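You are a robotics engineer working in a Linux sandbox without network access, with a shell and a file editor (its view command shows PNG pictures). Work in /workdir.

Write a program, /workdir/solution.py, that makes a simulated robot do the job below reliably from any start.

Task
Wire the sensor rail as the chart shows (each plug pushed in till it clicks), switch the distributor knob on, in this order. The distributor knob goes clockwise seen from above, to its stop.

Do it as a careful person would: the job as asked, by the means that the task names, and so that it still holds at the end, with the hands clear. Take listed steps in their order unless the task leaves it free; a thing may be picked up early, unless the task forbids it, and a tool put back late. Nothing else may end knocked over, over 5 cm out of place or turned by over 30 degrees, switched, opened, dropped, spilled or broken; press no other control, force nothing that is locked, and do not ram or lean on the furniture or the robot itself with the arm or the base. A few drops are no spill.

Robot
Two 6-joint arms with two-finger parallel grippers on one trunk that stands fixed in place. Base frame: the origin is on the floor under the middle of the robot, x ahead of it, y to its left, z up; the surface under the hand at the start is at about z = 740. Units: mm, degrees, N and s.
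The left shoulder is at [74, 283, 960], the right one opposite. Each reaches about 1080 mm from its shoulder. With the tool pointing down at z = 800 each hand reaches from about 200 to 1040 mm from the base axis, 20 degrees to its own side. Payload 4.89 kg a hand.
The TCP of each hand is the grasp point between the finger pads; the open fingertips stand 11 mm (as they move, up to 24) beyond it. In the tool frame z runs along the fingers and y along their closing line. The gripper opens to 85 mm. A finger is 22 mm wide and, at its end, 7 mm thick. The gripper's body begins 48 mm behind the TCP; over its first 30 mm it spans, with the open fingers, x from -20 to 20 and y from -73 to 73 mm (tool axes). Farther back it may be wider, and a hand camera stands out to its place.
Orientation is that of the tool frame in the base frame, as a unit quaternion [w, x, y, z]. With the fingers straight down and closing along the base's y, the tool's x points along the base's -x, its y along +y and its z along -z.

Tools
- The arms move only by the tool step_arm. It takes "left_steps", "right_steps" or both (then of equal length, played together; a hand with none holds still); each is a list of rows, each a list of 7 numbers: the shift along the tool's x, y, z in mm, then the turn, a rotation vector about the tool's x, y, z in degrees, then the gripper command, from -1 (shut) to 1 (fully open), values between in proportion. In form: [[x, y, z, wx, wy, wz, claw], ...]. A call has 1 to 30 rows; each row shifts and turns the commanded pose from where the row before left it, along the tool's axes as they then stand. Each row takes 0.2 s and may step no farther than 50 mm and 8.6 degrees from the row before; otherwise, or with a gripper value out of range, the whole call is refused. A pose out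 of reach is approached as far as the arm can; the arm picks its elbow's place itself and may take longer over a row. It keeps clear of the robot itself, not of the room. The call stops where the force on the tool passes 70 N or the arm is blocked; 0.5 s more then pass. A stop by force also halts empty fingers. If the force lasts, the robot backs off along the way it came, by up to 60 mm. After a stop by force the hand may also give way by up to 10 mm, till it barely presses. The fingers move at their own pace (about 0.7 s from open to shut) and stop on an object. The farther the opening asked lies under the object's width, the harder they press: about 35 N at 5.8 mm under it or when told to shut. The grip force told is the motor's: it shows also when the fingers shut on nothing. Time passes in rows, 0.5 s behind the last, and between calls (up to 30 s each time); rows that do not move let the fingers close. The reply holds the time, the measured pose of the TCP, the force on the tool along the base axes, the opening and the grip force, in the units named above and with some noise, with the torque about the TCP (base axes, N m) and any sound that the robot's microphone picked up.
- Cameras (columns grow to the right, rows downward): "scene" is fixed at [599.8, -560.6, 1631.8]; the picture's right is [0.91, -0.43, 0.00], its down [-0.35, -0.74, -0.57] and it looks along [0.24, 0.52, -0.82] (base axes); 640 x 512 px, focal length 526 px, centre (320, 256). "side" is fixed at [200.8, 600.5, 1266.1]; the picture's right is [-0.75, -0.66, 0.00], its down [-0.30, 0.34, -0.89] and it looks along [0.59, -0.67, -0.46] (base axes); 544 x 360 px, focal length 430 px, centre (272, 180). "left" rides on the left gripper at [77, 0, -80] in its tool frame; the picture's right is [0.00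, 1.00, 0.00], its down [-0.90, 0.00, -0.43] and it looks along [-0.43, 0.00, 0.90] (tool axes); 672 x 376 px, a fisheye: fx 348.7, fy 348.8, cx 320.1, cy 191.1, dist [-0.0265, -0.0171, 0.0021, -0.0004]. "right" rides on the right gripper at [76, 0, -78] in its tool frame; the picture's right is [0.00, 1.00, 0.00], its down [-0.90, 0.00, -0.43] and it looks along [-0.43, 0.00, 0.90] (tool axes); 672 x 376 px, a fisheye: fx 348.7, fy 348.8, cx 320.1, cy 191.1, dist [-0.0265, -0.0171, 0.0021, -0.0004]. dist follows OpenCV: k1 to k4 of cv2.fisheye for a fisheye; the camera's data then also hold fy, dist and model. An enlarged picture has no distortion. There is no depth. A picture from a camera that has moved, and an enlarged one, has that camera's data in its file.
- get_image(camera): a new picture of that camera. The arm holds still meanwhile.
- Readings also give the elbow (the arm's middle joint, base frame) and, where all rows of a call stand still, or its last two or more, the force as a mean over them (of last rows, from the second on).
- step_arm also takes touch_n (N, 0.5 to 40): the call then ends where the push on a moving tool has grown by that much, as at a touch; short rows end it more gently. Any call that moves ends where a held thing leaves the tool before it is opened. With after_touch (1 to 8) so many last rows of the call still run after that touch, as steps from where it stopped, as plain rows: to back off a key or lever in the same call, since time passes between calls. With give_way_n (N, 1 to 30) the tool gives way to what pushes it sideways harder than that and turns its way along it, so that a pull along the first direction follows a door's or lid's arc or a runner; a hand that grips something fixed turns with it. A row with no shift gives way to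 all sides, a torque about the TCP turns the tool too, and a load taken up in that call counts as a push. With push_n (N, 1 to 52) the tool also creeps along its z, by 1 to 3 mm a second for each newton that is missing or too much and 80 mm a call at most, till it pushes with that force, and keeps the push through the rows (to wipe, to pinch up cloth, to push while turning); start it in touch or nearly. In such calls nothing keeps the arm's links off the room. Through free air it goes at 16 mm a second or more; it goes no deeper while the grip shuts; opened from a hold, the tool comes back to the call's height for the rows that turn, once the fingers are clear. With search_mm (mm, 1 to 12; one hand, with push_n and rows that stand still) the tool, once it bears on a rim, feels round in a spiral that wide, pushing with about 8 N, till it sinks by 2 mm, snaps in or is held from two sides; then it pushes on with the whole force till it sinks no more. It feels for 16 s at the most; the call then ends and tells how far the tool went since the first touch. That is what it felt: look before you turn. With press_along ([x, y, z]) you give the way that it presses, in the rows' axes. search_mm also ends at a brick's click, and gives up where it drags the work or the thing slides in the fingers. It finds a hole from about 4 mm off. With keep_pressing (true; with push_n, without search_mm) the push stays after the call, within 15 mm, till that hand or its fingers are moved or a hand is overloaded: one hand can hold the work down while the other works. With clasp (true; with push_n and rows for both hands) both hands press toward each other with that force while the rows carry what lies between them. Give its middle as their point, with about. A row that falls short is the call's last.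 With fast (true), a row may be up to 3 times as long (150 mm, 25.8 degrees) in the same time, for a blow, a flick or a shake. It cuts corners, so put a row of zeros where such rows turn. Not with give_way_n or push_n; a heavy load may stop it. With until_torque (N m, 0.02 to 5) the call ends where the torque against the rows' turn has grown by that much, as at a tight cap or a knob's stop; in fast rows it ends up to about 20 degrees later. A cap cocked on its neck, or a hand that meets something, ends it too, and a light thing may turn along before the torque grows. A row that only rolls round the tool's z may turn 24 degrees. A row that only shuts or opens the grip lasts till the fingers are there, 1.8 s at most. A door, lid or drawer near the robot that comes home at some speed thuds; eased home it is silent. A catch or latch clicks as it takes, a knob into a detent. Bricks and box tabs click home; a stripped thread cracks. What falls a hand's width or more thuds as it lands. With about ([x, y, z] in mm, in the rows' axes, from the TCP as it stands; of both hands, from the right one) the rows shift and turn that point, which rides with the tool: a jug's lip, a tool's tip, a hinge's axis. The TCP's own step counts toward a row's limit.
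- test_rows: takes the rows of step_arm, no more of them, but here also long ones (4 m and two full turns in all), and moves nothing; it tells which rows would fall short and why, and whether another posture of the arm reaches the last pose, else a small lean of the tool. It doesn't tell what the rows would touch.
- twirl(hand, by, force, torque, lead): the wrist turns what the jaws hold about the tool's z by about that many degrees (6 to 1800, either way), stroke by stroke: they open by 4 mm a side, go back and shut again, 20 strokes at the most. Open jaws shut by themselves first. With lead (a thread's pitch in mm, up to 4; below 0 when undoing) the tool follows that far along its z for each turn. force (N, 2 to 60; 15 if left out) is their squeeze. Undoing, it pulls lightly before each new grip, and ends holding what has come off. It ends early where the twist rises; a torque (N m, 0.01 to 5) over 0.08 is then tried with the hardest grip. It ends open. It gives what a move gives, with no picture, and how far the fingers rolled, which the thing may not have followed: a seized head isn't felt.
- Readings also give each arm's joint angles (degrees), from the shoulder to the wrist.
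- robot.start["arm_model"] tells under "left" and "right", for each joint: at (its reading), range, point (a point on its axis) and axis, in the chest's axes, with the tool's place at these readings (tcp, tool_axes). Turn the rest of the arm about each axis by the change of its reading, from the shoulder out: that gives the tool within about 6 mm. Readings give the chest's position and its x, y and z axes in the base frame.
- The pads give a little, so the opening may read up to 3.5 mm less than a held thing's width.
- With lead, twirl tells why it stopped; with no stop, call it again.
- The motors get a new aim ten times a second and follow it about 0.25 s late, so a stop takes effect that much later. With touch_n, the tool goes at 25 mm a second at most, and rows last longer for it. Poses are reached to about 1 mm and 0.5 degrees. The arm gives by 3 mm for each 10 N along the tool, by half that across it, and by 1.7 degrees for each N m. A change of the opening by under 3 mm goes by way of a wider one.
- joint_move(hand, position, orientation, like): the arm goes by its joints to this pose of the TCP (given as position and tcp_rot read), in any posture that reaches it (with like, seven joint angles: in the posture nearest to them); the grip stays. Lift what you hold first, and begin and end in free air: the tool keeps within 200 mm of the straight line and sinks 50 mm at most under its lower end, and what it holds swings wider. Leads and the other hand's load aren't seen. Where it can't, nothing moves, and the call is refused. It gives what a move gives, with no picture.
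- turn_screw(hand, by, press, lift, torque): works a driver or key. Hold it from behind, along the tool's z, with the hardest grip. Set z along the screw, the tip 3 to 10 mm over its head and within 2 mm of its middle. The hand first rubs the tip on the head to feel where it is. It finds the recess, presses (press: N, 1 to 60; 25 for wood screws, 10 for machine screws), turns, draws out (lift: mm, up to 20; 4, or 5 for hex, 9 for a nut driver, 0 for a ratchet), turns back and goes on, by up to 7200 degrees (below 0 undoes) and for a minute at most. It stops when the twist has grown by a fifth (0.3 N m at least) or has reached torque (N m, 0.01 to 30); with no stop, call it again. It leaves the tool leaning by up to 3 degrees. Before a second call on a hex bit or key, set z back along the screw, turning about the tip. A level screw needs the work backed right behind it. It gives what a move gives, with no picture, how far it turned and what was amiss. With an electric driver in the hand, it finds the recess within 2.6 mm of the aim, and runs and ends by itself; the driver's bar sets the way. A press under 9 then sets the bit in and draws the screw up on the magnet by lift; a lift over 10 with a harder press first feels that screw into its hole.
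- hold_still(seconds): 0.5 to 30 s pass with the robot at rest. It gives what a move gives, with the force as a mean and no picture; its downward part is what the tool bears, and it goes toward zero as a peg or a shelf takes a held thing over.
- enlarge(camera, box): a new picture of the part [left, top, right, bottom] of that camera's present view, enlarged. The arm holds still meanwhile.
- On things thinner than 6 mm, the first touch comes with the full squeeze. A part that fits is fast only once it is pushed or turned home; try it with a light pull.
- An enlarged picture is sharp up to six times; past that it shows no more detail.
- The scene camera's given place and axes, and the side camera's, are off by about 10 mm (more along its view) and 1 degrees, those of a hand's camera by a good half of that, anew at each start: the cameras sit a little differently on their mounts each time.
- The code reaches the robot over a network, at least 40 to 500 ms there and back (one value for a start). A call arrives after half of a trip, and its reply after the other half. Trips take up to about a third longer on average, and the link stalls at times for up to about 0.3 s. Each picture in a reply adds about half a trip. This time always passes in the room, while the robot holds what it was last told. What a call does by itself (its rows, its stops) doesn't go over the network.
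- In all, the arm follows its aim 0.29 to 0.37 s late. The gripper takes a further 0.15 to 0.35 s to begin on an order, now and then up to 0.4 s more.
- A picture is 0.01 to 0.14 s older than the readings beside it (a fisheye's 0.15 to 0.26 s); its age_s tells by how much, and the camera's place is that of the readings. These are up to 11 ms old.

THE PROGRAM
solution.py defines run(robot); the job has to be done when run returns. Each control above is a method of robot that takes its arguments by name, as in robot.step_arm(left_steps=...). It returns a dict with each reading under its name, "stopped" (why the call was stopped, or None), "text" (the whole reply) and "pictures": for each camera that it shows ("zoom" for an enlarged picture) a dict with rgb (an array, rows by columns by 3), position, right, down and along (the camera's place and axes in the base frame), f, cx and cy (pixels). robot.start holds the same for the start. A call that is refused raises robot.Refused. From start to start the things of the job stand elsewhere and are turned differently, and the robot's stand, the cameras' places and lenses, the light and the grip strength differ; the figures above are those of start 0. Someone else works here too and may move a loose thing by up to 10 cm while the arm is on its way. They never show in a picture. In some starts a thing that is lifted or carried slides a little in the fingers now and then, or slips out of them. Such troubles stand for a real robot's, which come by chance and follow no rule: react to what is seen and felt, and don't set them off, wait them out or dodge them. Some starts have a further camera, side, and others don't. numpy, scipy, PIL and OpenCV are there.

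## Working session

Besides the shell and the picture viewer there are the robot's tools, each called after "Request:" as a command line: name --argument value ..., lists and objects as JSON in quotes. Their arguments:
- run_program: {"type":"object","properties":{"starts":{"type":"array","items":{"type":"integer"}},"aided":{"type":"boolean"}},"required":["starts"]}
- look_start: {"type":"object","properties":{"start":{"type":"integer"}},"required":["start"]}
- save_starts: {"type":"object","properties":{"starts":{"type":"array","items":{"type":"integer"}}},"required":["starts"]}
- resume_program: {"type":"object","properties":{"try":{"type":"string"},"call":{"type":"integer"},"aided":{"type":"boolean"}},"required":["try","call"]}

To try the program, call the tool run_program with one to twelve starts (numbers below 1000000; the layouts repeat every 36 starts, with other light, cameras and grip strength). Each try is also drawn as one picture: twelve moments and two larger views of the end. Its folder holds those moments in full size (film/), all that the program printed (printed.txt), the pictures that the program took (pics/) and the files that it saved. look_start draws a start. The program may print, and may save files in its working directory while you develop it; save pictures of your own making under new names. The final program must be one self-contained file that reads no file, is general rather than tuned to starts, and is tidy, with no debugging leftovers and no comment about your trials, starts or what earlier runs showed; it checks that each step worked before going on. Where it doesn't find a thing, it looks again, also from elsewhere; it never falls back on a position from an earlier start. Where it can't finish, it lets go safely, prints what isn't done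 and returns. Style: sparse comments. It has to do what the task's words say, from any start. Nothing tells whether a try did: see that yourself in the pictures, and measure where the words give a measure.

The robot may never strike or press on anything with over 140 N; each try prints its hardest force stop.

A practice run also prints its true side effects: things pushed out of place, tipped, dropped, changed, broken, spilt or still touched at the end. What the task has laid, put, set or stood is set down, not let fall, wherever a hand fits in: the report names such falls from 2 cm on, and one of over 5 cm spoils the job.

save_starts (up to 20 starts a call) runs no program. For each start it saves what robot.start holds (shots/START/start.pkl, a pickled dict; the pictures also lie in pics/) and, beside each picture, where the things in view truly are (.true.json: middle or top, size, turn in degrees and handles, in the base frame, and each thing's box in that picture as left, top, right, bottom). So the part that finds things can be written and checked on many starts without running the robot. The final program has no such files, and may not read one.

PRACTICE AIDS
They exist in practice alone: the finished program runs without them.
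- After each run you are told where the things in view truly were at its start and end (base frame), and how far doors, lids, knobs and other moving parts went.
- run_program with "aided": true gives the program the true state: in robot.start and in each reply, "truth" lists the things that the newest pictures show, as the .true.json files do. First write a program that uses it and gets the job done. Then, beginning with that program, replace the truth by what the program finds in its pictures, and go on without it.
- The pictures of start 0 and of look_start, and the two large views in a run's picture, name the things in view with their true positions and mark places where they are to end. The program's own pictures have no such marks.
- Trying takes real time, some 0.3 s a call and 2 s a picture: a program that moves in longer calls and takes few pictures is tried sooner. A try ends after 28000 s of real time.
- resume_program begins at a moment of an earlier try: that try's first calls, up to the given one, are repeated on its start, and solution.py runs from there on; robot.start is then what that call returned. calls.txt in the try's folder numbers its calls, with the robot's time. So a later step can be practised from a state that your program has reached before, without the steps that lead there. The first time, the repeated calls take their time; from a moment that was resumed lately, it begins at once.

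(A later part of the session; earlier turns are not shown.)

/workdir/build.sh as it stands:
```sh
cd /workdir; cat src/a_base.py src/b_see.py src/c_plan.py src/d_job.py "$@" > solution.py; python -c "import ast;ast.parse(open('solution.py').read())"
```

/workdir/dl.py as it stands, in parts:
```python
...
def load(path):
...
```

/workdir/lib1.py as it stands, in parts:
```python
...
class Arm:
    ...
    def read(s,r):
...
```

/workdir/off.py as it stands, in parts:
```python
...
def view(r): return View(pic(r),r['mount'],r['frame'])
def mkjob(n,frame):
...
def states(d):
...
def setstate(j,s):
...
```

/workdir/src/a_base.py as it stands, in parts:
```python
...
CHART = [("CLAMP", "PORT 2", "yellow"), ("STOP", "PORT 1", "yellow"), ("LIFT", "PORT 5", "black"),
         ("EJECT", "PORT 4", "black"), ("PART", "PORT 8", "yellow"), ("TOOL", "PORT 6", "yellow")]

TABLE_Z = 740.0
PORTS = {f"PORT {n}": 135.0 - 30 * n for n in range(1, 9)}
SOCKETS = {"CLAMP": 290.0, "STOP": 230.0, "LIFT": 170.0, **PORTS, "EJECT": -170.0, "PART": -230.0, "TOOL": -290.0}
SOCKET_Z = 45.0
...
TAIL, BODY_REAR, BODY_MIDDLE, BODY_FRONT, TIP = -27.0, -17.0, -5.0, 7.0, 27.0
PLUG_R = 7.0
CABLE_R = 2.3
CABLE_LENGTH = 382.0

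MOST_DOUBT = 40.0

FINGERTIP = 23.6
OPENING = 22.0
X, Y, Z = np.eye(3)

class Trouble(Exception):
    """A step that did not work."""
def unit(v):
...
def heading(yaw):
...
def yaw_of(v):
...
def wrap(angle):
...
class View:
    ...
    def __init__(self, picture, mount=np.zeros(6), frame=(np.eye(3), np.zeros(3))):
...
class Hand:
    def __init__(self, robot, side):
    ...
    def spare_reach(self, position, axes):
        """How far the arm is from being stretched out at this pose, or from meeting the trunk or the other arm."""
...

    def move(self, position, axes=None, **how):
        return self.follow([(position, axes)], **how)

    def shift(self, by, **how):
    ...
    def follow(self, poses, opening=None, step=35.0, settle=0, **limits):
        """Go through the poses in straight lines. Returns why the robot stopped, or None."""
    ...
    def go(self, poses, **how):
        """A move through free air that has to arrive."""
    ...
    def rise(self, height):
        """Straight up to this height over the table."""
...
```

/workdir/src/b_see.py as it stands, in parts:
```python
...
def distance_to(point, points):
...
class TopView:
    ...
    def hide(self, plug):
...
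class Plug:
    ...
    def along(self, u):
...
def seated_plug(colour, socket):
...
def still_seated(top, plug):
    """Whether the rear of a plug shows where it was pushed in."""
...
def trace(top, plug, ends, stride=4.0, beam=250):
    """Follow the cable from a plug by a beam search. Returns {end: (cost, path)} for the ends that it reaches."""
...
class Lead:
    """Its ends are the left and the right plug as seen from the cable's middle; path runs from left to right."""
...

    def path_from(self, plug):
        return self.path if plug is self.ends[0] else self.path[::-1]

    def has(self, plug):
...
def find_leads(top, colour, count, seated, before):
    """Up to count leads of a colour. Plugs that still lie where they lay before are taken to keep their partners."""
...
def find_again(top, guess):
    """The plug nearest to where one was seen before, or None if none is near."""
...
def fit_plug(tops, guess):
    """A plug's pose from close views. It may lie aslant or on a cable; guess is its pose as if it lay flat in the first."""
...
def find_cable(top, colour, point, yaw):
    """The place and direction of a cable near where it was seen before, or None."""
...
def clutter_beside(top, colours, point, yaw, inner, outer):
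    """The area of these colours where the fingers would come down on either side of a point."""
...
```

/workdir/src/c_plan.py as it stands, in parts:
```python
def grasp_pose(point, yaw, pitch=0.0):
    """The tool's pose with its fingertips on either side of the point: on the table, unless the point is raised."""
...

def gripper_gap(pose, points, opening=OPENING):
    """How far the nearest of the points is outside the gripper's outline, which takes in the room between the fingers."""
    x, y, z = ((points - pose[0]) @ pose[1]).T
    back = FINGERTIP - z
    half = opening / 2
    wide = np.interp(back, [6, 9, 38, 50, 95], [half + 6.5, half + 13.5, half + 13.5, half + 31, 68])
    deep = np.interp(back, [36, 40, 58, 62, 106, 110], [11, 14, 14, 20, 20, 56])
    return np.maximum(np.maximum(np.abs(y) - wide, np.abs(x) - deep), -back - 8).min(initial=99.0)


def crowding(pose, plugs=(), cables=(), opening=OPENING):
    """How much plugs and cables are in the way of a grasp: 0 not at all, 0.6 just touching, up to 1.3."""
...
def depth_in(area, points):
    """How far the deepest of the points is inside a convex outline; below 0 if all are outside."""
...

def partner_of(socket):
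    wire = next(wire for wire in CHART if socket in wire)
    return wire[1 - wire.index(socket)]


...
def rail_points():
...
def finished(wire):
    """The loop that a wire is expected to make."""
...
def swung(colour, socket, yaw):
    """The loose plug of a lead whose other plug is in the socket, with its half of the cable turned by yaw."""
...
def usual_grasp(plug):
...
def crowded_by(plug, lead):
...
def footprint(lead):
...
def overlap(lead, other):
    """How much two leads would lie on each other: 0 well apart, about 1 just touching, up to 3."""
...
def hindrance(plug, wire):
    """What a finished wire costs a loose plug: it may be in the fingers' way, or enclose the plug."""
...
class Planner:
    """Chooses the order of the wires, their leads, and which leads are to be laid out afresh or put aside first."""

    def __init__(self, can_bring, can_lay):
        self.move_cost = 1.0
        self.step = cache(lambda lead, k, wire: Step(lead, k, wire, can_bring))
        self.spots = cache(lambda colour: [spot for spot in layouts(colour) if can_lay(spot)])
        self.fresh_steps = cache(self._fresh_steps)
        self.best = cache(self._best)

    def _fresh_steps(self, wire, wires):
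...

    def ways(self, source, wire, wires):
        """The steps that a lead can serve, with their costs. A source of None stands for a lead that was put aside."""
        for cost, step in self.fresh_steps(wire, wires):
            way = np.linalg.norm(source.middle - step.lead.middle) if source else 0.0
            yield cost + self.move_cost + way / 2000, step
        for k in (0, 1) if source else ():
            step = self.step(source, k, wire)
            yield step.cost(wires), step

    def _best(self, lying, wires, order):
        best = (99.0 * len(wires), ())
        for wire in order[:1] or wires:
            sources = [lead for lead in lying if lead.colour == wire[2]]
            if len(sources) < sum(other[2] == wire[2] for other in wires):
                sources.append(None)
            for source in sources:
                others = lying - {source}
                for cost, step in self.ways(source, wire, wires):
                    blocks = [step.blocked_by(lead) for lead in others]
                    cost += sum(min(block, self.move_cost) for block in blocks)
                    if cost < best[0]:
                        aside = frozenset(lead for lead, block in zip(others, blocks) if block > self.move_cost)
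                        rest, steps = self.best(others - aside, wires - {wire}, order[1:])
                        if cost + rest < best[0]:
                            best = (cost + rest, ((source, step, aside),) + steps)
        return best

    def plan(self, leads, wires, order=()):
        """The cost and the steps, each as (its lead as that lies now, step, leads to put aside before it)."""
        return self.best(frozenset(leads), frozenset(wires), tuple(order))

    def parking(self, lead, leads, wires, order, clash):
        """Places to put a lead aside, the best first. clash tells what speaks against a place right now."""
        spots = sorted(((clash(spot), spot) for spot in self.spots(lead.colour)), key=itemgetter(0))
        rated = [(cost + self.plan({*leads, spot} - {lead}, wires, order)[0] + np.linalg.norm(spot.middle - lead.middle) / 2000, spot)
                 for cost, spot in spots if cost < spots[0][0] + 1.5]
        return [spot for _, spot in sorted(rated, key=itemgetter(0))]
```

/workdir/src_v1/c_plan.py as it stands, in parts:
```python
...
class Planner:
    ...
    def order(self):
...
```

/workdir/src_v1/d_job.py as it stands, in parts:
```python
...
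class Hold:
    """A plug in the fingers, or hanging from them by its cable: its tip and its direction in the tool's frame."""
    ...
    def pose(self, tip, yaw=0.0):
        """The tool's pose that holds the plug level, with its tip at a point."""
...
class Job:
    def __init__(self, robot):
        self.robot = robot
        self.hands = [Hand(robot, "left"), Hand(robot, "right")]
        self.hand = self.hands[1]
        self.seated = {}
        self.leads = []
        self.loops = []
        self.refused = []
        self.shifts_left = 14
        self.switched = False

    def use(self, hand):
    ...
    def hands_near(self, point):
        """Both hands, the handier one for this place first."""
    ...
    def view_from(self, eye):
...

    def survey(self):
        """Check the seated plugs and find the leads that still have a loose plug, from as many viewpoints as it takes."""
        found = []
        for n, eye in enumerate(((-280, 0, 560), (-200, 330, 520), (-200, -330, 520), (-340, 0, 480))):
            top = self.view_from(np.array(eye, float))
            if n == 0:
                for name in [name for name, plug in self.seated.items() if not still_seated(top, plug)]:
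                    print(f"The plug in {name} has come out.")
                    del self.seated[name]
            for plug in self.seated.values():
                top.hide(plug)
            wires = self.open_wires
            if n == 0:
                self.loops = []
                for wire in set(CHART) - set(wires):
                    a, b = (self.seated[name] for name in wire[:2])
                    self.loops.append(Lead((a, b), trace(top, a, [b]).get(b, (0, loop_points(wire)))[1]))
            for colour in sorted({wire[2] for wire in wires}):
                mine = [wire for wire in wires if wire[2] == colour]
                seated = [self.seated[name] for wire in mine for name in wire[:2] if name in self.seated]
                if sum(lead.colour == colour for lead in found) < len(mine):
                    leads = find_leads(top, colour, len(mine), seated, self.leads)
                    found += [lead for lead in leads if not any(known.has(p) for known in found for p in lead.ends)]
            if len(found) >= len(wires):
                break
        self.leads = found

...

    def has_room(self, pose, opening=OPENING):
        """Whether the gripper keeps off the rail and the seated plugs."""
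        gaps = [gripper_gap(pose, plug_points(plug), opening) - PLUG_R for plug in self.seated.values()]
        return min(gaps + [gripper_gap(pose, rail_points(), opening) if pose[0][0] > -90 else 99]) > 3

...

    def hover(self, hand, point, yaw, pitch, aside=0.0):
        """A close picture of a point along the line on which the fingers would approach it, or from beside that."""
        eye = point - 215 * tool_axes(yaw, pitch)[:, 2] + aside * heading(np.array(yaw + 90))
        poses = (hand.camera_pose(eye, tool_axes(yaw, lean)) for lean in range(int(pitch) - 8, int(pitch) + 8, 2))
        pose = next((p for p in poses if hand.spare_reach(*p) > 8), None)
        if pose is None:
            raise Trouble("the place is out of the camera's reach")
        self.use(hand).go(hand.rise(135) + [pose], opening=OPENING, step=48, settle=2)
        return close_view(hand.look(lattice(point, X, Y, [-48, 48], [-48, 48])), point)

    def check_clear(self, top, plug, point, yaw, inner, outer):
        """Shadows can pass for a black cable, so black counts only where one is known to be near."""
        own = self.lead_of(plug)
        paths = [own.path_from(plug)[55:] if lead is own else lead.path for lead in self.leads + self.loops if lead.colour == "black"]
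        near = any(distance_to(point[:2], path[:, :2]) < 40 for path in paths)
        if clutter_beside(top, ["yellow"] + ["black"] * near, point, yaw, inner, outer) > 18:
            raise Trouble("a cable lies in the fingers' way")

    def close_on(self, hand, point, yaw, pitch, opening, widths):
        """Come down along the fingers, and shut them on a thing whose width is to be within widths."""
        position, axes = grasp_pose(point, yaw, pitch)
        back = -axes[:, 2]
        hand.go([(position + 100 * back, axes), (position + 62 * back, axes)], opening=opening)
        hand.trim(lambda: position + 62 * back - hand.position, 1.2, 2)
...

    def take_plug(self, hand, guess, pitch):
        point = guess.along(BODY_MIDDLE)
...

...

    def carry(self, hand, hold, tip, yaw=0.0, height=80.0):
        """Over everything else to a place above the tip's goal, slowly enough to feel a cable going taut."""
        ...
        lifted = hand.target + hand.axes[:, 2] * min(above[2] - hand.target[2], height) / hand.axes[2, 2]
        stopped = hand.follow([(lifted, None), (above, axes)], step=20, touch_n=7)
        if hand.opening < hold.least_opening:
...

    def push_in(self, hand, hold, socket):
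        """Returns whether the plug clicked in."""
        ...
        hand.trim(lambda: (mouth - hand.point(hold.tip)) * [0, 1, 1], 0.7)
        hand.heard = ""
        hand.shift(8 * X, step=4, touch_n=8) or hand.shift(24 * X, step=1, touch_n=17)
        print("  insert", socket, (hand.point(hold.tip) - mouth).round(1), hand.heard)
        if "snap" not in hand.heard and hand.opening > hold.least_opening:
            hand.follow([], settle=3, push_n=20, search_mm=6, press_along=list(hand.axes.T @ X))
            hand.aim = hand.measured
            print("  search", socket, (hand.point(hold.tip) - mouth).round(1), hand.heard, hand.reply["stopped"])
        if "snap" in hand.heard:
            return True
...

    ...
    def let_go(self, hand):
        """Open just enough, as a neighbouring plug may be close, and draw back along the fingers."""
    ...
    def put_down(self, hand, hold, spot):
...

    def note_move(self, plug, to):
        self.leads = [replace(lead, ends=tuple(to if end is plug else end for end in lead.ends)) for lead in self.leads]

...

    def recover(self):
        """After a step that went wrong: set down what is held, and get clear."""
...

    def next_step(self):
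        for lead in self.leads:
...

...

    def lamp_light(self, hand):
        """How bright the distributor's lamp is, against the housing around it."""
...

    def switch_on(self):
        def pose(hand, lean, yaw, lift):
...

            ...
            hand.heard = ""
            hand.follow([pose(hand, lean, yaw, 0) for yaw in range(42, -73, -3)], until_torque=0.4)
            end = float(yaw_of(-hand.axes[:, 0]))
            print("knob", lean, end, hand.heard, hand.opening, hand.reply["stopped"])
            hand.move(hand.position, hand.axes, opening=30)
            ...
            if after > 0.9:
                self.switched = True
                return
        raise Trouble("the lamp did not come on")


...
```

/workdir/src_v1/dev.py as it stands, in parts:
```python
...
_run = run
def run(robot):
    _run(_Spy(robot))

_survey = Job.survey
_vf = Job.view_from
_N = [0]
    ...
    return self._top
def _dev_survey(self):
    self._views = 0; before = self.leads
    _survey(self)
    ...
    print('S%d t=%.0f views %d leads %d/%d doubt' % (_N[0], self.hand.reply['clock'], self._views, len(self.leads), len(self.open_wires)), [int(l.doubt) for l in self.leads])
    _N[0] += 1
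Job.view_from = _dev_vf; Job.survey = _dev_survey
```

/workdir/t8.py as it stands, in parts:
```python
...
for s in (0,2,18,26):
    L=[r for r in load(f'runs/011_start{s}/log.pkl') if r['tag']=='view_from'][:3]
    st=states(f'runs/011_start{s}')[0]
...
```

```bash
cd /workdir && python - <<'E'
p='src/c_plan.py'; s=open(p).read()
s=s.replace('''def gripper_gap(pose''','''def arch(point, yaw, hang, forward):
    """The poses that raise a lead by a point of its cable, in an arc toward its plugs, till it hangs clear of all else."""
    position, axes = grasp_pose(point, yaw)
    places = [position + (1 - np.cos(t)) * forward + hang * np.sin(t) * Z for t in np.radians(np.arange(0, 91, 15))]
    return [(place, axes) for place in places + [places[-1] + 60 * Z]]


def laying(spot, yaw, hang):
    """The poses that lay a hanging lead out on a spot: its plugs touch first and are drawn into line."""
    bend = np.array([max(spot.ends[0].position[0] - hang + 30, TABLE_EDGE - 15), spot.middle[1], CABLE_R])
    return arch(bend, np.copysign(90, yaw), hang, (hang - 45) * X)[::-1]


def gripper_gap(pose''')
s=s.replace('''    def __init__(self, can_bring, can_lay):
        self.move_cost = 1.0
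''','''    def __init__(self, can_bring, can_lay, move_cost):
        self.move_cost = move_cost
''')
s=s.replace("def _best(self, lying, wires, order):","def _best(self, lying, wires, order, at_once):")
s=s.replace("if len(sources) < sum(other[2] == wire[2] for other in wires):","if not at_once and len(sources) < sum(other[2] == wire[2] for other in wires):")
s=s.replace("wires - {wire}, order[1:])","wires - {wire}, order[1:], False)")
s=s.replace("frozenset(wires), tuple(order))","frozenset(wires), tuple(order), True)")
s=s.replace('''        """Places to put a lead aside, the best first. clash tells what speaks against a place right now."""''','''        """Spots for a lead, each with its cost. clash tells what speaks against a spot right now."""''')
s=s.replace('''        rated = [(cost + self.plan({*leads, spot} - {lead}, wires, order)[0] + np.linalg.norm(spot.middle - lead.middle) / 2000, spot)
                 for cost, spot in spots if cost < spots[0][0] + 1.5]
        return [spot for _, spot in sorted(rated, key=itemgetter(0))]''','''        return [(cost + self.plan({*leads, spot} - {lead}, wires, order)[0] + np.linalg.norm(spot.middle - lead.middle) / 2000, spot)
                for cost, spot in spots if cost < spots[0][0] + 2]''')
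open(p,'w').write(s)
p='src/a_base.py'; s=open(p).read()
s=s.replace("TABLE_Z = 740.0\n","TABLE_Z = 740.0\nTABLE_EDGE = -318.0\n").replace("CABLE_LENGTH = 382.0\n","CABLE_LENGTH = 382.0\nHANG = 228.0\n")
s=s.replace('''    def move(self, position''','''    def reaches(self, poses):
        return all(self.spare_reach(*pose) > 10 for pose in poses)

    def move(self, position''')
open(p,'w').write(s)

p='src/d_job.py'; s=open(p).read()
def cut(s,a,b,new):
    i=s.index(a); j=s.index(b,i); return s[:i]+new+s[j:]
s=s.replace('''        self.shifts_left = 14
        self.switched = False
''','''        self.wire = None
        self.moves = 0
        self.pops = 0
''')
s=cut(s,"    def survey(self):","    def has_room",'''    def survey(self):
        """Find the leads that still have a loose plug, from as many viewpoints as it takes. Returns the last view."""
        found, wires = [], self.open_wires
        for n, eye in enumerate(((-280, 0, 560), (-160, 380, 520), (-160, -380, 520), (-340, 0, 480))):
            top = self.view_from(np.array(eye, float))
            if not wires:
                break
            for plug in self.seated.values():
                top.hide(plug)
            if n == 0:
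                self.loops = [finished(wire) for wire in CHART if wire not in wires]
                self.loops = [replace(loop, path=trace(top, loop.ends[0], loop.ends).get(loop.ends[1], (0, loop.path))[1])
                              for loop in self.loops]
            for colour in sorted({wire[2] for wire in wires}):
                mine = [wire for wire in wires if wire[2] == colour]
                seated = [self.seated[name] for wire in mine for name in wire[:2] if name in self.seated]
                if sum(lead.colour == colour for lead in found) < len(mine):
                    leads = find_leads(top, colour, len(mine), seated, self.leads)
                    found += [lead for lead in leads if not any(known.has(p) for known in found for p in lead.ends)]
            if len(found) >= len(wires):
                break
        self.leads = found
        return top

''')
s=cut(s,"    def has_room","    def hover",'''    def has_room(self, pose):
        """Whether the gripper keeps off the rail and the seated plugs."""
        if pose[0][0] < -120:
            return True
        gaps = [gripper_gap(pose, plug.points) - PLUG_R for plug in self.seated.values()]
        return min(gaps + [gripper_gap(pose, rail_points())]) > 3

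    def hand_that_reaches(self, poses):
        return next((hand for hand in self.hands_near((poses[0][0] + poses[-1][0]) / 2) if hand.reaches(poses)), None)

    def choose_hand(self, point, yaw, goal, goal_yaw=0.0, pitches=(15, 20, 25, 10)):
        """A hand and a pitch with which the fingers can grasp at one point and go to another, or None."""
        for pitch in pitches:
            ends = grasp_pose(point, yaw, pitch), grasp_pose(goal, goal_yaw, pitch)
            if abs(yaw) < 135 and self.has_room(ends[0]):
                hand = self.hand_that_reaches([(place + rise * Z, axes) for place, axes in ends for rise in (0, 90)])
                if hand:
                    return hand, pitch
        return None

    def hand_for(self, plug, socket):
        if any(np.linalg.norm(plug.position - place) < 6 for place in self.refused):
            return None
        return self.choose_hand(plug.along(BODY_MIDDLE), plug.yaw, seated_plug(plug.colour, socket).along(BODY_MIDDLE))

    def cables_besides(self, lead, index):
        """All cables, but for the stretch of this lead around one place along its path."""
        rest = lead.path[np.abs(np.arange(len(lead.path)) - index) > 14]
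        return [replace(other, path=rest) if other is lead else other for other in self.leads + self.loops]

    def crowded(self, pose, lead, index, opening, own_plug=None):
        leads = self.cables_besides(lead, index)
        plugs = [end for other in leads for end in other.ends if end is not own_plug]
        return crowding(pose, plugs, [other.path for other in leads], opening)

    def cable_grips(self, lead, indices):
        """Where the fingers have room on a lead's cable, as (crowding, index, point, yaw toward the left plug)."""
        for i in indices:
            point, yaw = lead.path[i] * [1, 1, 0] + CABLE_R * Z, float(yaw_of(lead.path[i - 3] - lead.path[i + 3]))
            crowd = self.crowded(grasp_pose(point, yaw), lead, i, CABLE_OPENING)
            if crowd < 0.9 and all(np.linalg.norm(point - place) > 14 for place in self.refused):
                yield crowd + max(0, TABLE_EDGE - 15 - point[0]) / 150, i, point, yaw

''')
s=cut(s,"    def check_clear","    def close_on",'''    def check_clear(self, top, cables, point, yaw, inner, outer):
        """Shadows can pass for a black cable, so black counts only where one is known to be near."""
        near = any(distance_to(point[:2], lead.path[:, :2]) < 32 for lead in cables if lead.colour == "black")
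        if clutter_beside(top, ["yellow"] + ["black"] * near, point, yaw, inner, outer) > 18:
            raise Trouble("a cable lies in the fingers' way")

''')
s=cut(s,"    def take_plug","    def carry",'''    def take_plug(self, hand, lead, guess, pitch):
        self.refused.append(guess.position)
        point = guess.along(BODY_MIDDLE)
        top = self.hover(hand, point, guess.yaw, pitch)
        seen = find_again(top, guess)
        if seen is None:
            raise Trouble("the plug is not where it was")
        cables = self.cables_besides(lead, lead.index_of(guess))
        self.check_clear(top, cables, seen.along(BODY_MIDDLE), seen.yaw, 9.5, OPENING / 2 + 8)
        toward = np.sign((hand.frame[0].T @ (hand.shoulder - hand.frame[1]) - point) @ heading(np.array(guess.yaw + 90)))
        plug = fit_plug([top, self.hover(hand, point, guess.yaw, pitch, 85 * toward)], seen)
        print("  fit", plug.position.round(1), round(plug.yaw), round(plug.dip), round(plug.score, 2))
        if plug.score < 0.3 or plug.position[2] > 40:
            raise Trouble("the plug's outline could not be made out")
        self.close_on(hand, plug.along(BODY_MIDDLE), plug.yaw, np.clip(pitch - plug.dip, 5, 30), OPENING, PLUG_WIDTHS)
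        self.refused = []
        tip, way = hand.axes.T @ (plug.along(TIP) - hand.position), hand.axes.T @ plug.axes[:, 0]
        return Hold(tip * [1, 0, 1], unit(way * [1, 0, 1]), PLUG_WIDTHS[0] - 0.5)

    def take_cable(self, hand, lead, index, point, yaw):
        self.refused.append(point)
        top = self.hover(hand, point, yaw, 0)
        seen = find_cable(top, lead.colour, point, yaw)
        if seen is None:
            raise Trouble("the cable is not where it was")
        self.check_clear(top, self.cables_besides(lead, index), *seen, 6.5, CABLE_OPENING / 2 + 8)
        self.close_on(hand, *seen, 0, CABLE_OPENING, CABLE_WIDTHS)
        self.refused = []

    def haul(self, hand, poses, least_opening, **how):
        """Move with a lead in the fingers."""
        stopped = hand.follow(poses, step=20, **how)
        if hand.opening < least_opening:
            raise Trouble("the lead slipped out of the fingers")
        if stopped or np.linalg.norm(hand.position - poses[-1][0]) > 8:
            raise Trouble("the lead could not be carried to its place")

''')
s=cut(s,"        stopped = hand.follow([(lifted, None), (above, axes)]","    def push_in",'''        self.haul(hand, [(lifted, None), (above, axes)], hold.least_opening, touch_n=7)

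''')
s=s.replace('''        hand.heard = ""
        hand.shift(8 * X, step=4, touch_n=8) or hand.shift(24 * X, step=1, touch_n=17)
        print("  insert", socket, (hand.point(hold.tip) - mouth).round(1), hand.heard)
        if "snap" not in hand.heard and''','''        mark = len(hand.heard)
        hand.shift(8 * X, step=4, touch_n=8) or hand.shift(24 * X, step=1, touch_n=17)
        print("  insert", socket, (hand.point(hold.tip) - mouth).round(1), hand.heard[mark:])
        if "snap" not in hand.heard[mark:] and''')
s=s.replace('''.round(1), hand.heard, hand.reply["stopped"])
        if "snap" in hand.heard:''','''.round(1), hand.heard[mark:], hand.reply["stopped"])
        if "snap" in hand.heard[mark:]:''')
s=cut(s,"    def note_move","    def recover",'''    def plug_in(self, lead, plug, socket):
        print("plug", plug.colour, plug.position.round(), round(plug.yaw), "->", socket)
        choice = self.hand_for(plug, socket)
        if choice is None:
            raise Trouble("the plug cannot be grasped")
        hand, pitch = choice
        hold = self.take_plug(hand, lead, plug, pitch)
        if not self.push_in(hand, hold, socket):
            self.put_down(hand, hold, replace(plug, position=plug.position - max(0, plug.position[0] + 60) * X))
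            raise Trouble(f"the plug did not click into {socket}")
        self.seated[socket] = seated_plug(plug.colour, socket)
        self.leads[self.leads.index(lead)] = replace(lead, ends=tuple(self.seated[socket] if end is plug else end for end in lead.ends))
        self.moves = 0
        self.let_go(hand)

    def lay_out(self, lead, spots):
        """Lift a lead by its bend, clear of all else, and lay it out on the best of the spots that a hand can reach."""
        middle = len(lead.path) // 2
        covered = any(depth_in(footprint(loop), lead.points) > 0 for loop in self.loops)
        plugs = np.mean([end.position for end in lead.ends], axis=0)
        grips = [(2 * crowd + abs(i - middle) / 12, i, point, yaw)
                 for crowd, i, point, yaw in self.cable_grips(lead, range(middle - 22, middle + 23, 2))]
        for (_, i, point, yaw), (_, spot) in sorted(itertools.product(grips, spots), key=lambda pair: pair[0][0] + pair[1][0]):
            yaw = wrap(2 * yaw) / 2
            hang = HANG + 4 * abs(i - middle)
            up = arch(point, yaw, hang, (0.0 if covered else 0.6) * (plugs - point) * [1, 1, 0])
            down = laying(spot, yaw, hang)
            hand = self.hand_that_reaches([up[0], up[-1], down[0], down[-1]])
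            if hand:
                break
        else:
            self.refused = []
            raise Trouble("the lead cannot be grasped")
        print("relay", lead.colour, lead.middle[:2].round(), "at", 4 * (i - middle), "->", spot.ends[0].position[0], spot.middle[1].round())
        self.moves += 1
        self.take_cable(hand, lead, i, point, yaw)
        self.haul(hand, [(place + hand.target - up[0][0], None) for place, _ in up[1:]], CABLE_WIDTHS[0], touch_n=7)
        self.haul(hand, down[:1], CABLE_WIDTHS[0], settle=3)
        self.haul(hand, down[1:-1] + [(down[-1][0] + 12 * Z, None)], CABLE_WIDTHS[0])
        hand.shift(-11 * Z, step=2, touch_n=4)
        self.let_go(hand)

    def drag(self, lead, plug, socket):
        """Draw the loose plug of a half-wired lead by its cable to where it can be grasped for its socket."""
        fixed, end = partner_of(socket), lead.index_of(plug)
        spots = []
        for spot in (swung(plug.colour, fixed, float(yaw)) for yaw in range(-110, 111, 5) if abs(yaw) > 20):
            cost = np.linalg.norm(spot.position - plug.position) / 600 + (spot.yaw * (SOCKETS[socket] - SOCKETS[fixed]) < 0)
            cost += sum(2 * crowded_by(spot, other) for other in self.leads if other is not lead) + 3 * (not self.hand_for(spot, socket))
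            spots.append((cost + sum(2 * hindrance(spot, wire) for wire in CHART if wire not in self.open_wires), spot))
        options = []
        for crowd, i, point, yaw in self.cable_grips(lead, [abs(end - n) for n in range(7, 46, 2)]):
            length = 4 * abs(i - end)
            for cost, spot in spots:
                goal = spot.along(TAIL - length)
                cost += 2 * crowd + length / 120 + max(0, TABLE_EDGE + 30 - goal[0]) / 40
                cost += crowding(grasp_pose(goal, spot.yaw), [], [loop.path for loop in self.loops], CABLE_OPENING)
                options.append((cost, i, point, wrap(yaw + 180 * (end > 0)), length, spot))
        for _, i, point, yaw, length, spot in sorted(options, key=itemgetter(0)):
            choice = self.choose_hand(point, yaw, spot.along(TAIL - length), spot.yaw, [0])
            if choice:
                break
        else:
            self.refused = []
            raise Trouble("neither the plug nor its cable can be grasped")
        print("drag", plug.colour, plug.position.round(), round(plug.yaw), "at", length, "->", spot.position.round(), round(spot.yaw))
        hand = choice[0]
        self.moves += 1
        self.take_cable(hand, lead, i, point, yaw)
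        hand.shift(hand.axes[:, 0] * np.clip(plug.along(TIP)[0] + 60, 10, 70) + 8 * Z, step=10, touch_n=5)
        self.put_down(hand, Hold(np.array([TAIL - TIP - length, 0, FINGERTIP - PLUG_R]), -X, CABLE_WIDTHS[0]), spot)

    def feel_seated(self, plugs):
        """Grip each plug where it should sit and push it home. Returns whether all were there."""
        lost = False
        for plug in plugs:
            point = plug.along(BODY_MIDDLE)
            hand, pitch = self.choose_seated(point)
            print("feel", plug.socket)
            position, axes = grasp_pose(point, 0, pitch)
            self.use(hand).go(hand.rise(150) + [(position - 100 * axes[:, 2], axes)], opening=18.5, step=48)
            try:
                self.close_on(hand, point, 0, pitch, 18.5, PLUG_WIDTHS)
                hand.shift(12 * X, step=1, touch_n=17)
            except Trouble:
                if hand.claw == -1 and hand.opening < PLUG_WIDTHS[0]:
                    print(f"The plug in {plug.socket} has come out.")
                    del self.seated[plug.socket]
                    lost = True
            self.let_go(hand)
        return not lost

''')
s=s.replace('''            hand, pitch = self.choose_seated(point)
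            print("feel", plug.socket)
            position, axes = grasp_pose(point, 0, pitch)
''','''            print("feel", plug.socket)
            position, axes = grasp_pose(point, 0, 20)
            hand = self.hand_that_reaches([(position, axes)])
''').replace("self.close_on(hand, point, 0, pitch, 18.5, PLUG_WIDTHS)","self.close_on(hand, point, 0, 20, 18.5, PLUG_WIDTHS)")
s=cut(s,"    def next_step","    def lamp_light",'''    def advance(self):
        """Take the next step: plug something in, or make room for that."""
        planner = Planner(self.hand_for, lambda spot: self.hand_that_reaches(laying(spot, 90, HANG)[::7]), 1 + max(0, self.moves - 3) / 3)
        loose = [lead for lead in self.leads if len(lead.loose) == 2]
        begun = [lead for lead in self.leads if len(lead.loose) == 1]
        wires = [wire for wire in self.open_wires if not any(name in self.seated for name in wire[:2])]

        def plan():
            cost, steps = planner.plan(loose, wires, [self.wire] if self.wire in wires else [])
            print("plan", round(cost, 2), [(s.wire[0], source and int(source.middle[1]), "" if s.lead is source else int(s.lead.middle[1]),
                                           [int(lead.middle[1]) for lead in aside]) for source, s, aside in steps])
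            return steps

        def move(lead, steps):
            def clash(spot):
                others = sum(overlap(spot, other) for other in self.leads if other is not lead)
                return 1.5 * others + 0.5 * sum(overlap(spot, finished(wire)) for wire in CHART if wire not in wires)

            self.lay_out(lead, planner.parking(lead, loose, wires, [step.wire for _, step, _ in steps], clash))

        if begun:
            lead, plug = begun[0], begun[0].loose[0]
            socket = partner_of(next(end.socket for end in lead.ends if end.socket))
            free = self.hand_for(plug, socket) and self.crowded(usual_grasp(plug), lead, lead.index_of(plug), OPENING, plug) < 1.0
            in_way = [other for other in loose if crowded_by(plug, other) > (0.75 if free else 0.3)]
            if in_way and self.moves % 3 < 2:
                move(in_way[0], plan())
            elif free:
                self.plug_in(lead, plug, socket)
            else:
                self.drag(lead, plug, socket)
            return
        steps = plan()
        if not steps:
            raise Trouble("no lead for the open wires was found")
        source, step, aside = steps[0]
        self.wire = step.wire
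        if aside or step.lead is not source:
            move(max(aside, key=step.blocked_by, default=source), steps)
        else:
            self.plug_in(source, step.first, step.socket)

    def wire_up(self):
        troubles = 0
        for _ in range(70):
            try:
                pops = sum(hand.heard.count("pop") for hand in self.hands)
                if pops > self.pops:
                    self.feel_seated(list(self.seated.values()))
                    self.pops = pops
                top = self.survey()
                if self.open_wires:
                    self.advance()
                elif self.feel_seated([plug for plug in self.seated.values() if not still_seated(top, plug)]):
                    return
                troubles = 0
            except Trouble as trouble:
                print(f"Trying again: {trouble}.")
                self.recover()
                troubles += 1
                if troubles > 10:
                    break
        raise Trouble("the wiring could not be finished")

''')
s=s.replace('''            hand.heard = ""
            hand.follow([pose(hand, lean, yaw, 0)''','''            hand.follow([pose(hand, lean, yaw, 0)''').replace('print("knob", lean, end, hand.heard,','print("knob", lean, end, hand.heard[-14:],').replace("                self.switched = True\n","")
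s=cut(s,"def partner_of","def run(","")
open(p,'w').write(s)
p='src/a_base.py'; s=open(p).read()
s=s.replace("OPENING = 22.0\n","OPENING, CABLE_OPENING = 22.0, 16.0\nPLUG_WIDTHS, CABLE_WIDTHS = (11.5, 15.2), (2.0, 6.0)\n")
open(p,'w').write(s)
p='src/b_see.py'; s=open(p).read()
s=s.replace('''    def path_from(self, plug):
        return self.path if plug is self.ends[0] else self.path[::-1]
''','''    def index_of(self, plug):
        return 0 if plug is self.ends[0] else len(self.path) - 1
''')
open(p,'w').write(s)
p='src/dev.py'; s=open(p).read()
s=s.replace("    _survey(self)\n","    out = _survey(self)\n").replace("    _N[0] += 1\n","    _N[0] += 1\n    return out\n")
open(p,'w').write(s)
E
cat > t11.py <<'E'
# dry run of the planner with ideal outcomes
from off import *
import sys,glob
def dry(d):
    s=int(d.split('start')[1]); st=states(d)[0]
    fr=[r for r in load(d+'/log.pkl') if r['tag']=='view_from'][0]['frame']
    j=mkjob(s,fr); setstate(j,st); acts=[]
    class Done(Exception): pass
    def take_cable(hand,lead,i,point,yaw):
        f=sys._getframe(1).f_locals; spot=f['spot']
        j.leads=[Lead(tuple(replace(e) for e in spot.ends),np.concatenate([np.linspace(a,b,2,endpoint=False) for a,b in itertools.pairwise(spot.path)])[np.linspace(0,117,96).astype(int)]) if l is lead else l for l in j.leads]; j.hand=hand; raise Done
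    def plug_in(lead,plug,socket):
        print('   WIRE',j.wire[0],'with',lead.middle[:2].round(),'first',socket)
        for n in j.wire[:2]: j.seated[n]=seated_plug(plug.colour,n)
        j.leads.remove(lead); j.loops.append(finished(j.wire)); j.moves=0
    j.take_cable=take_cable; j.plug_in=plug_in
    import builtins; pr=builtins.print; first=[True]
    def myprint(*a):
        if a[0]=='plan' and not first[0]: return
        first[0]=False; pr(*a)
    globals()['print']=myprint
    t=time.time(); n=0
    while j.open_wires and n<25:
        n+=1
        try: j.advance()
        except Done: pass
    pr('==',d,fr[1].round(),'relays',n-6,'time',round(time.time()-t))
for d in sys.argv[1:]: dry(d)
E
python t11.py runs/011_start0 runs/011_start26 2>&1 | cut -c1-230
```

```text
plan 6.95 [('PART', -122, '', [-107]), ('STOP', 143, '', []), ('LIFT', 16, 20, []), ('EJECT', -293, -39, []), ('TOOL', None, -299, []), ('CLAMP', 381, 300, [])]
relay yellow [-250. -108.] at 0 -> -135.0 280.0
plan 5.68 [('PART', -122, '', []), ('STOP', 143, '', []), ('LIFT', 16, 20, []), ('EJECT', -293, -39, []), ('TOOL', 381, -299, []), ('CLAMP', 280, '', [])]
   WIRE PART with [-165. -123.] first PART
plan 5.49 [('STOP', 143, '', []), ('LIFT', 16, 20, []), ('EJECT', -293, -39, []), ('TOOL', 381, -299, []), ('CLAMP', 280, '', [])]
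   WIRE STOP with [-211.  144.] first STOP
plan 5.31 [('LIFT', 16, 20, []), ('EJECT', -293, -39, []), ('TOOL', 381, -299, []), ('CLAMP', 280, '', [])]
relay black [-211.   17.] at 0 -> -90.0 20.0
plan 4.29 [('LIFT', 20, '', []), ('EJECT', -293, -39, []), ('TOOL', 381, -299, []), ('CLAMP', 280, '', [])]
   WIRE LIFT with [-190.   21.] first PORT 5
plan 4.17 [('EJECT', -293, -39, []), ('TOOL', 381, -299, []), ('CLAMP', 280, '', [])]
relay black [-155. -294.] at 0 -> -135.0 -40.0
plan 3.04 [('EJECT', -39, '', []), ('TOOL', 381, -299, []), ('CLAMP', 280, '', [])]
   WIRE EJECT with [-235.  -39.] first EJECT
plan 2.33 [('TOOL', 381, -299, []), ('CLAMP', 280, '', [])]
relay yellow [-120.  382.] at 0 -> -90.0 380.0
plan 2.33 [('TOOL', 380, -299, []), ('CLAMP', 280, '', [])]
relay yellow [-190.  381.] at 0 -> -90.0 380.0
plan 2.33 [('TOOL', 380, -299, []), ('CLAMP', 280, '', [])]
relay yellow [-190.  381.] at 0 -> -90.0 380.0
plan 2.33 [('TOOL', 380, -299, []), ('CLAMP', 280, '', [])]
relay yellow [-190.  381.] at 0 -> -90.0 380.0
plan 2.66 [('TOOL', 380, -299, []), ('CLAMP', 280, '', [])]
relay yellow [-190.  381.] at 0 -> -90.0 380.0
plan 2.99 [('TOOL', 380, -299, []), ('CLAMP', 280, '', [])]
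relay yellow [-190.  381.] at 0 -> -90.0 380.0
plan 3.33 [('TOOL', 380, -299, []), ('CLAMP', 280, '', [])]
relay yellow [-190.  381.] at 0 -> -90.0 380.0
plan 3.66 [('TOOL', 380, -299, []), ('CLAMP', 280, '', [])]
relay yellow [-190.  381.] at 0 -> -90.0 380.0
plan 3.99 [('TOOL', 380, -299, []), ('CLAMP', 280, '', [])]
relay yellow [-190.  381.] at 0 -> -90.0 380.0
plan 4.33 [('TOOL', 380, -299, []), ('CLAMP', 280, '', [])]
relay yellow [-190.  381.] at 0 -> -90.0 380.0
plan 4.66 [('TOOL', 380, -299, []), ('CLAMP', 280, '', [])]
relay yellow [-190.  381.] at 0 -> -90.0 380.0
plan 4.99 [('TOOL', 380, -299, []), ('CLAMP', 280, '', [])]
relay yellow [-190.  381.] at 0 -> -90.0 380.0
plan 5.33 [('TOOL', 380, -299, []), ('CLAMP', 280, '', [])]
relay yellow [-190.  381.] at 0 -> -90.0 380.0
plan 5.66 [('TOOL', 380, -299, []), ('CLAMP', 280, '', [])]
relay yellow [-190.  381.] at 0 -> -90.0 380.0
plan 5.77 [('TOOL', 280, '', []), ('CLAMP', 380, '', [])]
   WIRE TOOL with [-235.  281.] first PORT 6
plan 1.18 [('CLAMP', 380, '', [])]
   WIRE CLAMP with [-190.  381.] first PORT 2
== runs/011_start0 [840. -50. 740.] relays 17 time 67
plan 4.54 [('PART', -205, '', []), ('TOOL', -46, '', []), ('EJECT', 94, 20, []), ('CLAMP', 157, '', []), ('LIFT', -377, 60, []), ('STOP', 270, '', [])]
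   WIRE PART with [-124. -206.] first PART
plan 4.47 [('TOOL', -46, '', []), ('EJECT', 94, 20, []), ('CLAMP', 157, '', []), ('LIFT', -377, 60, []), ('STOP', 270, '', [])]
   WIRE TOOL with [-208.  -47.] first TOOL
plan 3.51 [('EJECT', 94, 20, []), ('CLAMP', 157, '', []), ('LIFT', -377, 60, []), ('STOP', 270, '', [])]
relay black [-128.   95.] at 8 -> -90.0 20.0
plan 2.47 [('EJECT', 20, '', []), ('CLAMP', 157, '', []), ('LIFT', -377, 60, []), ('STOP', 270, '', [])]
   WIRE EJECT with [-190.   21.] first EJECT
plan 2.24 [('CLAMP', 157, '', []), ('LIFT', -377, 60, []), ('STOP', 270, '', [])]
   WIRE CLAMP with [-111.  158.] first CLAMP
plan 2.12 [('LIFT', -377, 60, []), ('STOP', 270, '', [])]
relay black [ -66. -378.] at 0 -> -135.0 60.0
plan 0.89 [('LIFT', 60, '', []), ('STOP', 270, '', [])]
   WIRE LIFT with [-235.   61.] first LIFT
plan 0.33 [('STOP', 270, '', [])]
   WIRE STOP with [-221.  270.] first PORT 1
== runs/011_start26 [ 890. -150.  741.] relays 2 time 23
```

```bash
cd /workdir && python - <<'E'
p='src/c_plan.py'; s=open(p).read()
s=s.replace('''    def __init__(self, can_bring, can_lay, move_cost):
        self.move_cost = move_cost
''','''    def __init__(self, hands, can_bring, move_cost):
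        self.move_cost = move_cost
        self.hands_for = cache(lambda lead: {hand for hand in hands if hand.reaches(handling(lead))})
''')
s=s.replace("if can_lay(spot)])","if self.hands_for(spot)])")
s=s.replace('''            way = np.linalg.norm(source.middle - step.lead.middle) if source else 0.0
            yield cost + self.move_cost + way / 2000, step
''','''            yield cost + (self.moving(source, step.lead) if source else self.move_cost + 0.2), step
''')
s=s.replace('''    def ways(self''','''    def _moving(self, lead, spot):
        relays = 1 if self.hands_for(lead) & self.hands_for(spot) else 2.3
        return relays * self.move_cost + np.linalg.norm(lead.middle - spot.middle) / 1200

    def ways(self''')
s=s.replace('''        self.fresh_steps = cache(self._fresh_steps)
        self.best = cache(self._best)
''','''        self.fresh_steps, self.moving, self.best = cache(self._fresh_steps), cache(self._moving), cache(self._best)
''')
s=s.replace("+ np.linalg.norm(spot.middle - lead.middle) / 2000, spot)","+ self.moving(lead, spot), spot)")
s=s.replace('''def gripper_gap(pose''','''def handling(lead):
    """The farthest poses of a hand that lifts this lead or lays it down."""
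    bend = lead.path[len(lead.path) // 2]
    plugs = (lead.ends[0].position + lead.ends[1].position) / 2
    return [arch(bend, yaw, HANG, 0.9 * (plugs - bend))[-1] for yaw in (-90, 90)]


def gripper_gap(pose''')
s=s.replace("                        aside = frozenset(","                        aside = frozenset(").replace("cost += sum(min(block, self.move_cost) for block in blocks)","cost += sum(min(block, self.move_cost + 0.2) for block in blocks)").replace("if block > self.move_cost)","if block > self.move_cost + 0.2)")
open(p,'w').write(s)
p='src/d_job.py'; s=open(p).read()
s=s.replace("Planner(self.hand_for, lambda spot: self.hand_that_reaches(laying(spot, 90, HANG)[::7]), 1 +","Planner(self.hands, self.hand_for, 1 +")
open(p,'w').write(s)
p='t11.py'; s=open(p).read()
s=s.replace("    import builtins; pr=builtins.print; first=[True]","    import builtins; pr=builtins.print; first=[True]; globals()['print']=pr").replace("print('   WIRE'","pr('   WIRE'")
open(p,'w').write(s)
E
python t11.py runs/011_start0 runs/011_start2 runs/011_start18 2>&1 | cut -c1-230
```

```text
plan 7.48 [('PART', -122, '', [-107]), ('STOP', 143, '', []), ('LIFT', 16, 20, []), ('CLAMP', 381, 300, []), ('EJECT', -293, -39, []), ('TOOL', None, -299, [])]
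relay yellow [-250. -108.] at 0 -> -90.0 -400.0
plan 6.16 [('PART', -122, '', []), ('STOP', 143, '', []), ('LIFT', 16, 20, []), ('CLAMP', 381, 300, []), ('EJECT', -293, -39, []), ('TOOL', -399, -299, [])]
   WIRE PART with [-165. -123.] first PART
plan 5.97 [('STOP', 143, '', []), ('LIFT', 16, 20, []), ('CLAMP', 381, 300, []), ('EJECT', -293, -39, []), ('TOOL', -399, -299, [])]
   WIRE STOP with [-211.  144.] first PORT 1
plan 5.81 [('LIFT', 16, 20, []), ('CLAMP', 381, 300, []), ('EJECT', -293, -39, []), ('TOOL', -399, -299, [])]
relay black [-211.   17.] at 0 -> -90.0 20.0
plan 4.78 [('LIFT', 20, '', []), ('CLAMP', 381, 300, []), ('EJECT', -293, -39, []), ('TOOL', -399, -299, [])]
   WIRE LIFT with [-190.   21.] first PORT 5
plan 4.66 [('CLAMP', 381, 300, []), ('EJECT', -293, -39, []), ('TOOL', -399, -299, [])]
relay yellow [-120.  382.] at 0 -> -90.0 300.0
plan 3.58 [('CLAMP', 300, '', []), ('EJECT', -293, -39, []), ('TOOL', -399, -299, [])]
   WIRE CLAMP with [-190.  301.] first PORT 2
plan 3.31 [('EJECT', -293, -39, []), ('TOOL', -399, -299, [])]
relay black [-155. -294.] at 0 -> -135.0 -40.0
plan 2.09 [('EJECT', -39, '', []), ('TOOL', -399, -299, [])]
   WIRE EJECT with [-235.  -39.] first EJECT
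plan 1.39 [('TOOL', -399, -299, [])]
relay yellow [-190. -399.] at 0 -> -90.0 -300.0
plan 0.3 [('TOOL', -299, '', [])]
   WIRE TOOL with [-190. -299.] first PORT 6
== runs/011_start0 [840. -50. 740.] relays 5 time 37
plan 5.92 [('TOOL', -208, '', []), ('PART', 11, -39, []), ('EJECT', 77, 20, []), ('STOP', 195, '', []), ('LIFT', -347, 40, []), ('CLAMP', 286, '', [])]
   WIRE TOOL with [-210. -208.] first TOOL
plan 5.01 [('PART', 11, -39, []), ('EJECT', 77, 20, []), ('STOP', 195, '', []), ('LIFT', -347, 40, []), ('CLAMP', 286, '', [])]
relay yellow [-232.   12.] at 0 -> -135.0 -40.0
plan 3.97 [('PART', -39, '', []), ('EJECT', 77, 20, []), ('STOP', 195, '', []), ('LIFT', -347, 40, []), ('CLAMP', 286, '', [])]
   WIRE PART with [-235.  -39.] first PART
plan 3.69 [('EJECT', 77, 20, []), ('STOP', 195, '', []), ('LIFT', -347, 40, []), ('CLAMP', 286, '', [])]
relay black [-118.   78.] at 0 -> -90.0 20.0
plan 2.63 [('EJECT', 20, '', []), ('STOP', 195, '', []), ('LIFT', -347, 40, []), ('CLAMP', 286, '', [])]
   WIRE EJECT with [-190.   21.] first EJECT
plan 2.4 [('STOP', 195, '', []), ('LIFT', -347, 40, []), ('CLAMP', 286, '', [])]
   WIRE STOP with [-110.  195.] first STOP
plan 2.34 [('LIFT', -347, 40, []), ('CLAMP', 286, '', [])]
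relay black [ -98. -348.] at 0 -> -135.0 40.0
plan 1.0 [('LIFT', 40, '', []), ('CLAMP', 286, '', [])]
   WIRE LIFT with [-235.   41.] first LIFT
plan 0.27 [('CLAMP', 286, '', [])]
   WIRE CLAMP with [-172.  287.] first PORT 2
== runs/011_start2 [840.  -0. 740.] relays 3 time 29
plan 7.27 [('STOP', 215, '', [266]), ('CLAMP', -63, 300, []), ('LIFT', -25, '', []), ('PART', -123, '', []), ('EJECT', -306, -39, []), ('TOOL', None, -299, [])]
relay yellow [-123.  266.] at 8 -> -90.0 80.0
plan 7.27 [('STOP', 215, '', [80]), ('CLAMP', -63, 300, []), ('LIFT', -25, '', []), ('PART', -123, '', []), ('EJECT', -306, -39, []), ('TOOL', None, -299, [])]
relay yellow [-190.   81.] at 0 -> -90.0 80.0
plan 7.27 [('STOP', 215, '', [80]), ('CLAMP', -63, 300, []), ('LIFT', -25, '', []), ('PART', -123, '', []), ('EJECT', -306, -39, []), ('TOOL', None, -299, [])]
relay yellow [-190.   81.] at 0 -> -90.0 80.0
plan 7.27 [('STOP', 215, '', [80]), ('CLAMP', -63, 300, []), ('LIFT', -25, '', []), ('PART', -123, '', []), ('EJECT', -306, -39, []), ('TOOL', None, -299, [])]
relay yellow [-190.   81.] at 0 -> -90.0 80.0
plan 8.46 [('STOP', 215, '', [80]), ('CLAMP', -63, 300, []), ('LIFT', -25, '', []), ('PART', -123, '', []), ('EJECT', -306, '', []), ('TOOL', None, -299, [])]
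relay yellow [-190.   81.] at 0 -> -90.0 80.0
plan 9.46 [('STOP', 215, '', [80]), ('CLAMP', -63, 300, []), ('LIFT', -25, '', []), ('PART', -123, '', []), ('EJECT', -306, '', []), ('TOOL', None, -299, [])]
relay yellow [-190.   81.] at 0 -> -90.0 80.0
plan 10.46 [('STOP', 215, '', [80]), ('CLAMP', -63, 300, []), ('LIFT', -25, '', []), ('PART', -123, '', []), ('EJECT', -306, '', []), ('TOOL', None, -299, [])]
relay yellow [-190.   81.] at 0 -> -90.0 80.0
plan 11.46 [('STOP', 215, '', [80]), ('CLAMP', -63, 300, []), ('LIFT', -25, '', []), ('PART', -123, '', []), ('EJECT', -306, '', []), ('TOOL', None, -299, [])]
relay yellow [-190.   81.] at 0 -> -90.0 80.0
plan 12.46 [('STOP', 215, '', [80]), ('CLAMP', -63, 300, []), ('LIFT', -25, '', []), ('PART', -123, '', []), ('EJECT', -306, '', []), ('TOOL', None, -299, [])]
relay yellow [-190.   81.] at 0 -> -90.0 80.0
plan 13.46 [('STOP', 215, '', [80]), ('CLAMP', -63, 300, []), ('LIFT', -25, '', []), ('PART', -123, '', []), ('EJECT', -306, '', []), ('TOOL', None, -299, [])]
relay yellow [-190.   81.] at 0 -> -90.0 80.0
plan 14.46 [('STOP', 215, '', [80]), ('CLAMP', -63, 300, []), ('LIFT', -25, '', []), ('PART', -123, '', []), ('EJECT', -306, '', []), ('TOOL', None, -299, [])]
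relay yellow [-190.   81.] at 0 -> -90.0 80.0
plan 15.46 [('STOP', 215, '', [80]), ('CLAMP', -63, 300, []), ('LIFT', -25, '', []), ('PART', -123, '', []), ('EJECT', -306, '', []), ('TOOL', None, -299, [])]
relay yellow [-190.   81.] at 0 -> -90.0 80.0
plan 16.46 [('STOP', 215, '', [80]), ('CLAMP', -63, 300, []), ('LIFT', -25, '', []), ('PART', -123, '', []), ('EJECT', -306, '', []), ('TOOL', None, -299, [])]
relay yellow [-190.   81.] at 0 -> -90.0 80.0
plan 17.46 [('STOP', 215, '', [80]), ('CLAMP', -63, 300, []), ('LIFT', -25, '', []), ('PART', -123, '', []), ('EJECT', -306, '', []), ('TOOL', None, -299, [])]
relay yellow [-190.   81.] at 0 -> -90.0 80.0
plan 18.46 [('STOP', 215, '', [80]), ('CLAMP', -63, 300, []), ('LIFT', -25, '', []), ('PART', -123, '', []), ('EJECT', -306, '', []), ('TOOL', None, -299, [])]
relay yellow [-190.   81.] at 0 -> -90.0 80.0
plan 19.47 [('STOP', 215, '', []), ('CLAMP', 80, '', []), ('LIFT', -25, '', []), ('PART', -123, '', []), ('TOOL', -63, '', []), ('EJECT', -306, '', [])]
   WIRE STOP with [-218.  215.] first PORT 1
plan 6.97 [('CLAMP', 80, 300, []), ('LIFT', -25, '', [-63]), ('PART', -123, '', []), ('EJECT', -306, -39, []), ('TOOL', None, -299, [])]
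relay yellow [-190.   81.] at 0 -> -90.0 80.0
plan 6.97 [('CLAMP', 80, 300, []), ('LIFT', -25, '', [-63]), ('PART', -123, '', []), ('EJECT', -306, -39, []), ('TOOL', None, -299, [])]
relay yellow [-190.   81.] at 0 -> -90.0 80.0
plan 6.97 [('CLAMP', 80, 300, []), ('LIFT', -25, '', [-63]), ('PART', -123, '', []), ('EJECT', -306, -39, []), ('TOOL', None, -299, [])]
relay yellow [-190.   81.] at 0 -> -90.0 80.0
plan 6.97 [('CLAMP', 80, 300, []), ('LIFT', -25, '', [-63]), ('PART', -123, '', []), ('EJECT', -306, -39, []), ('TOOL', None, -299, [])]
relay yellow [-190.   81.] at 0 -> -90.0 80.0
plan 8.16 [('CLAMP', 80, 300, []), ('LIFT', -25, '', [-63]), ('PART', -123, '', []), ('EJECT', -306, '', []), ('TOOL', None, -299, [])]
relay yellow [-190.   81.] at 0 -> -90.0 80.0
plan 9.16 [('CLAMP', 80, 300, []), ('LIFT', -25, '', [-63]), ('PART', -123, '', []), ('EJECT', -306, '', []), ('TOOL', None, -299, [])]
relay yellow [-190.   81.] at 0 -> -90.0 80.0
plan 10.16 [('CLAMP', 80, 300, []), ('LIFT', -25, '', [-63]), ('PART', -123, '', []), ('EJECT', -306, '', []), ('TOOL', None, -299, [])]
relay yellow [-190.   81.] at 0 -> -90.0 80.0
plan 11.16 [('CLAMP', 80, 300, []), ('LIFT', -25, '', [-63]), ('PART', -123, '', []), ('EJECT', -306, '', []), ('TOOL', None, -299, [])]
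relay yellow [-190.   81.] at 0 -> -90.0 220.0
plan 10.78 [('CLAMP', 220, '', []), ('LIFT', -25, '', [-63]), ('PART', -123, '', []), ('EJECT', -306, '', []), ('TOOL', None, -299, [])]
   WIRE CLAMP with [-190.  221.] first CLAMP
== runs/011_start18 [540.   0. 739.] relays 19 time 167
```

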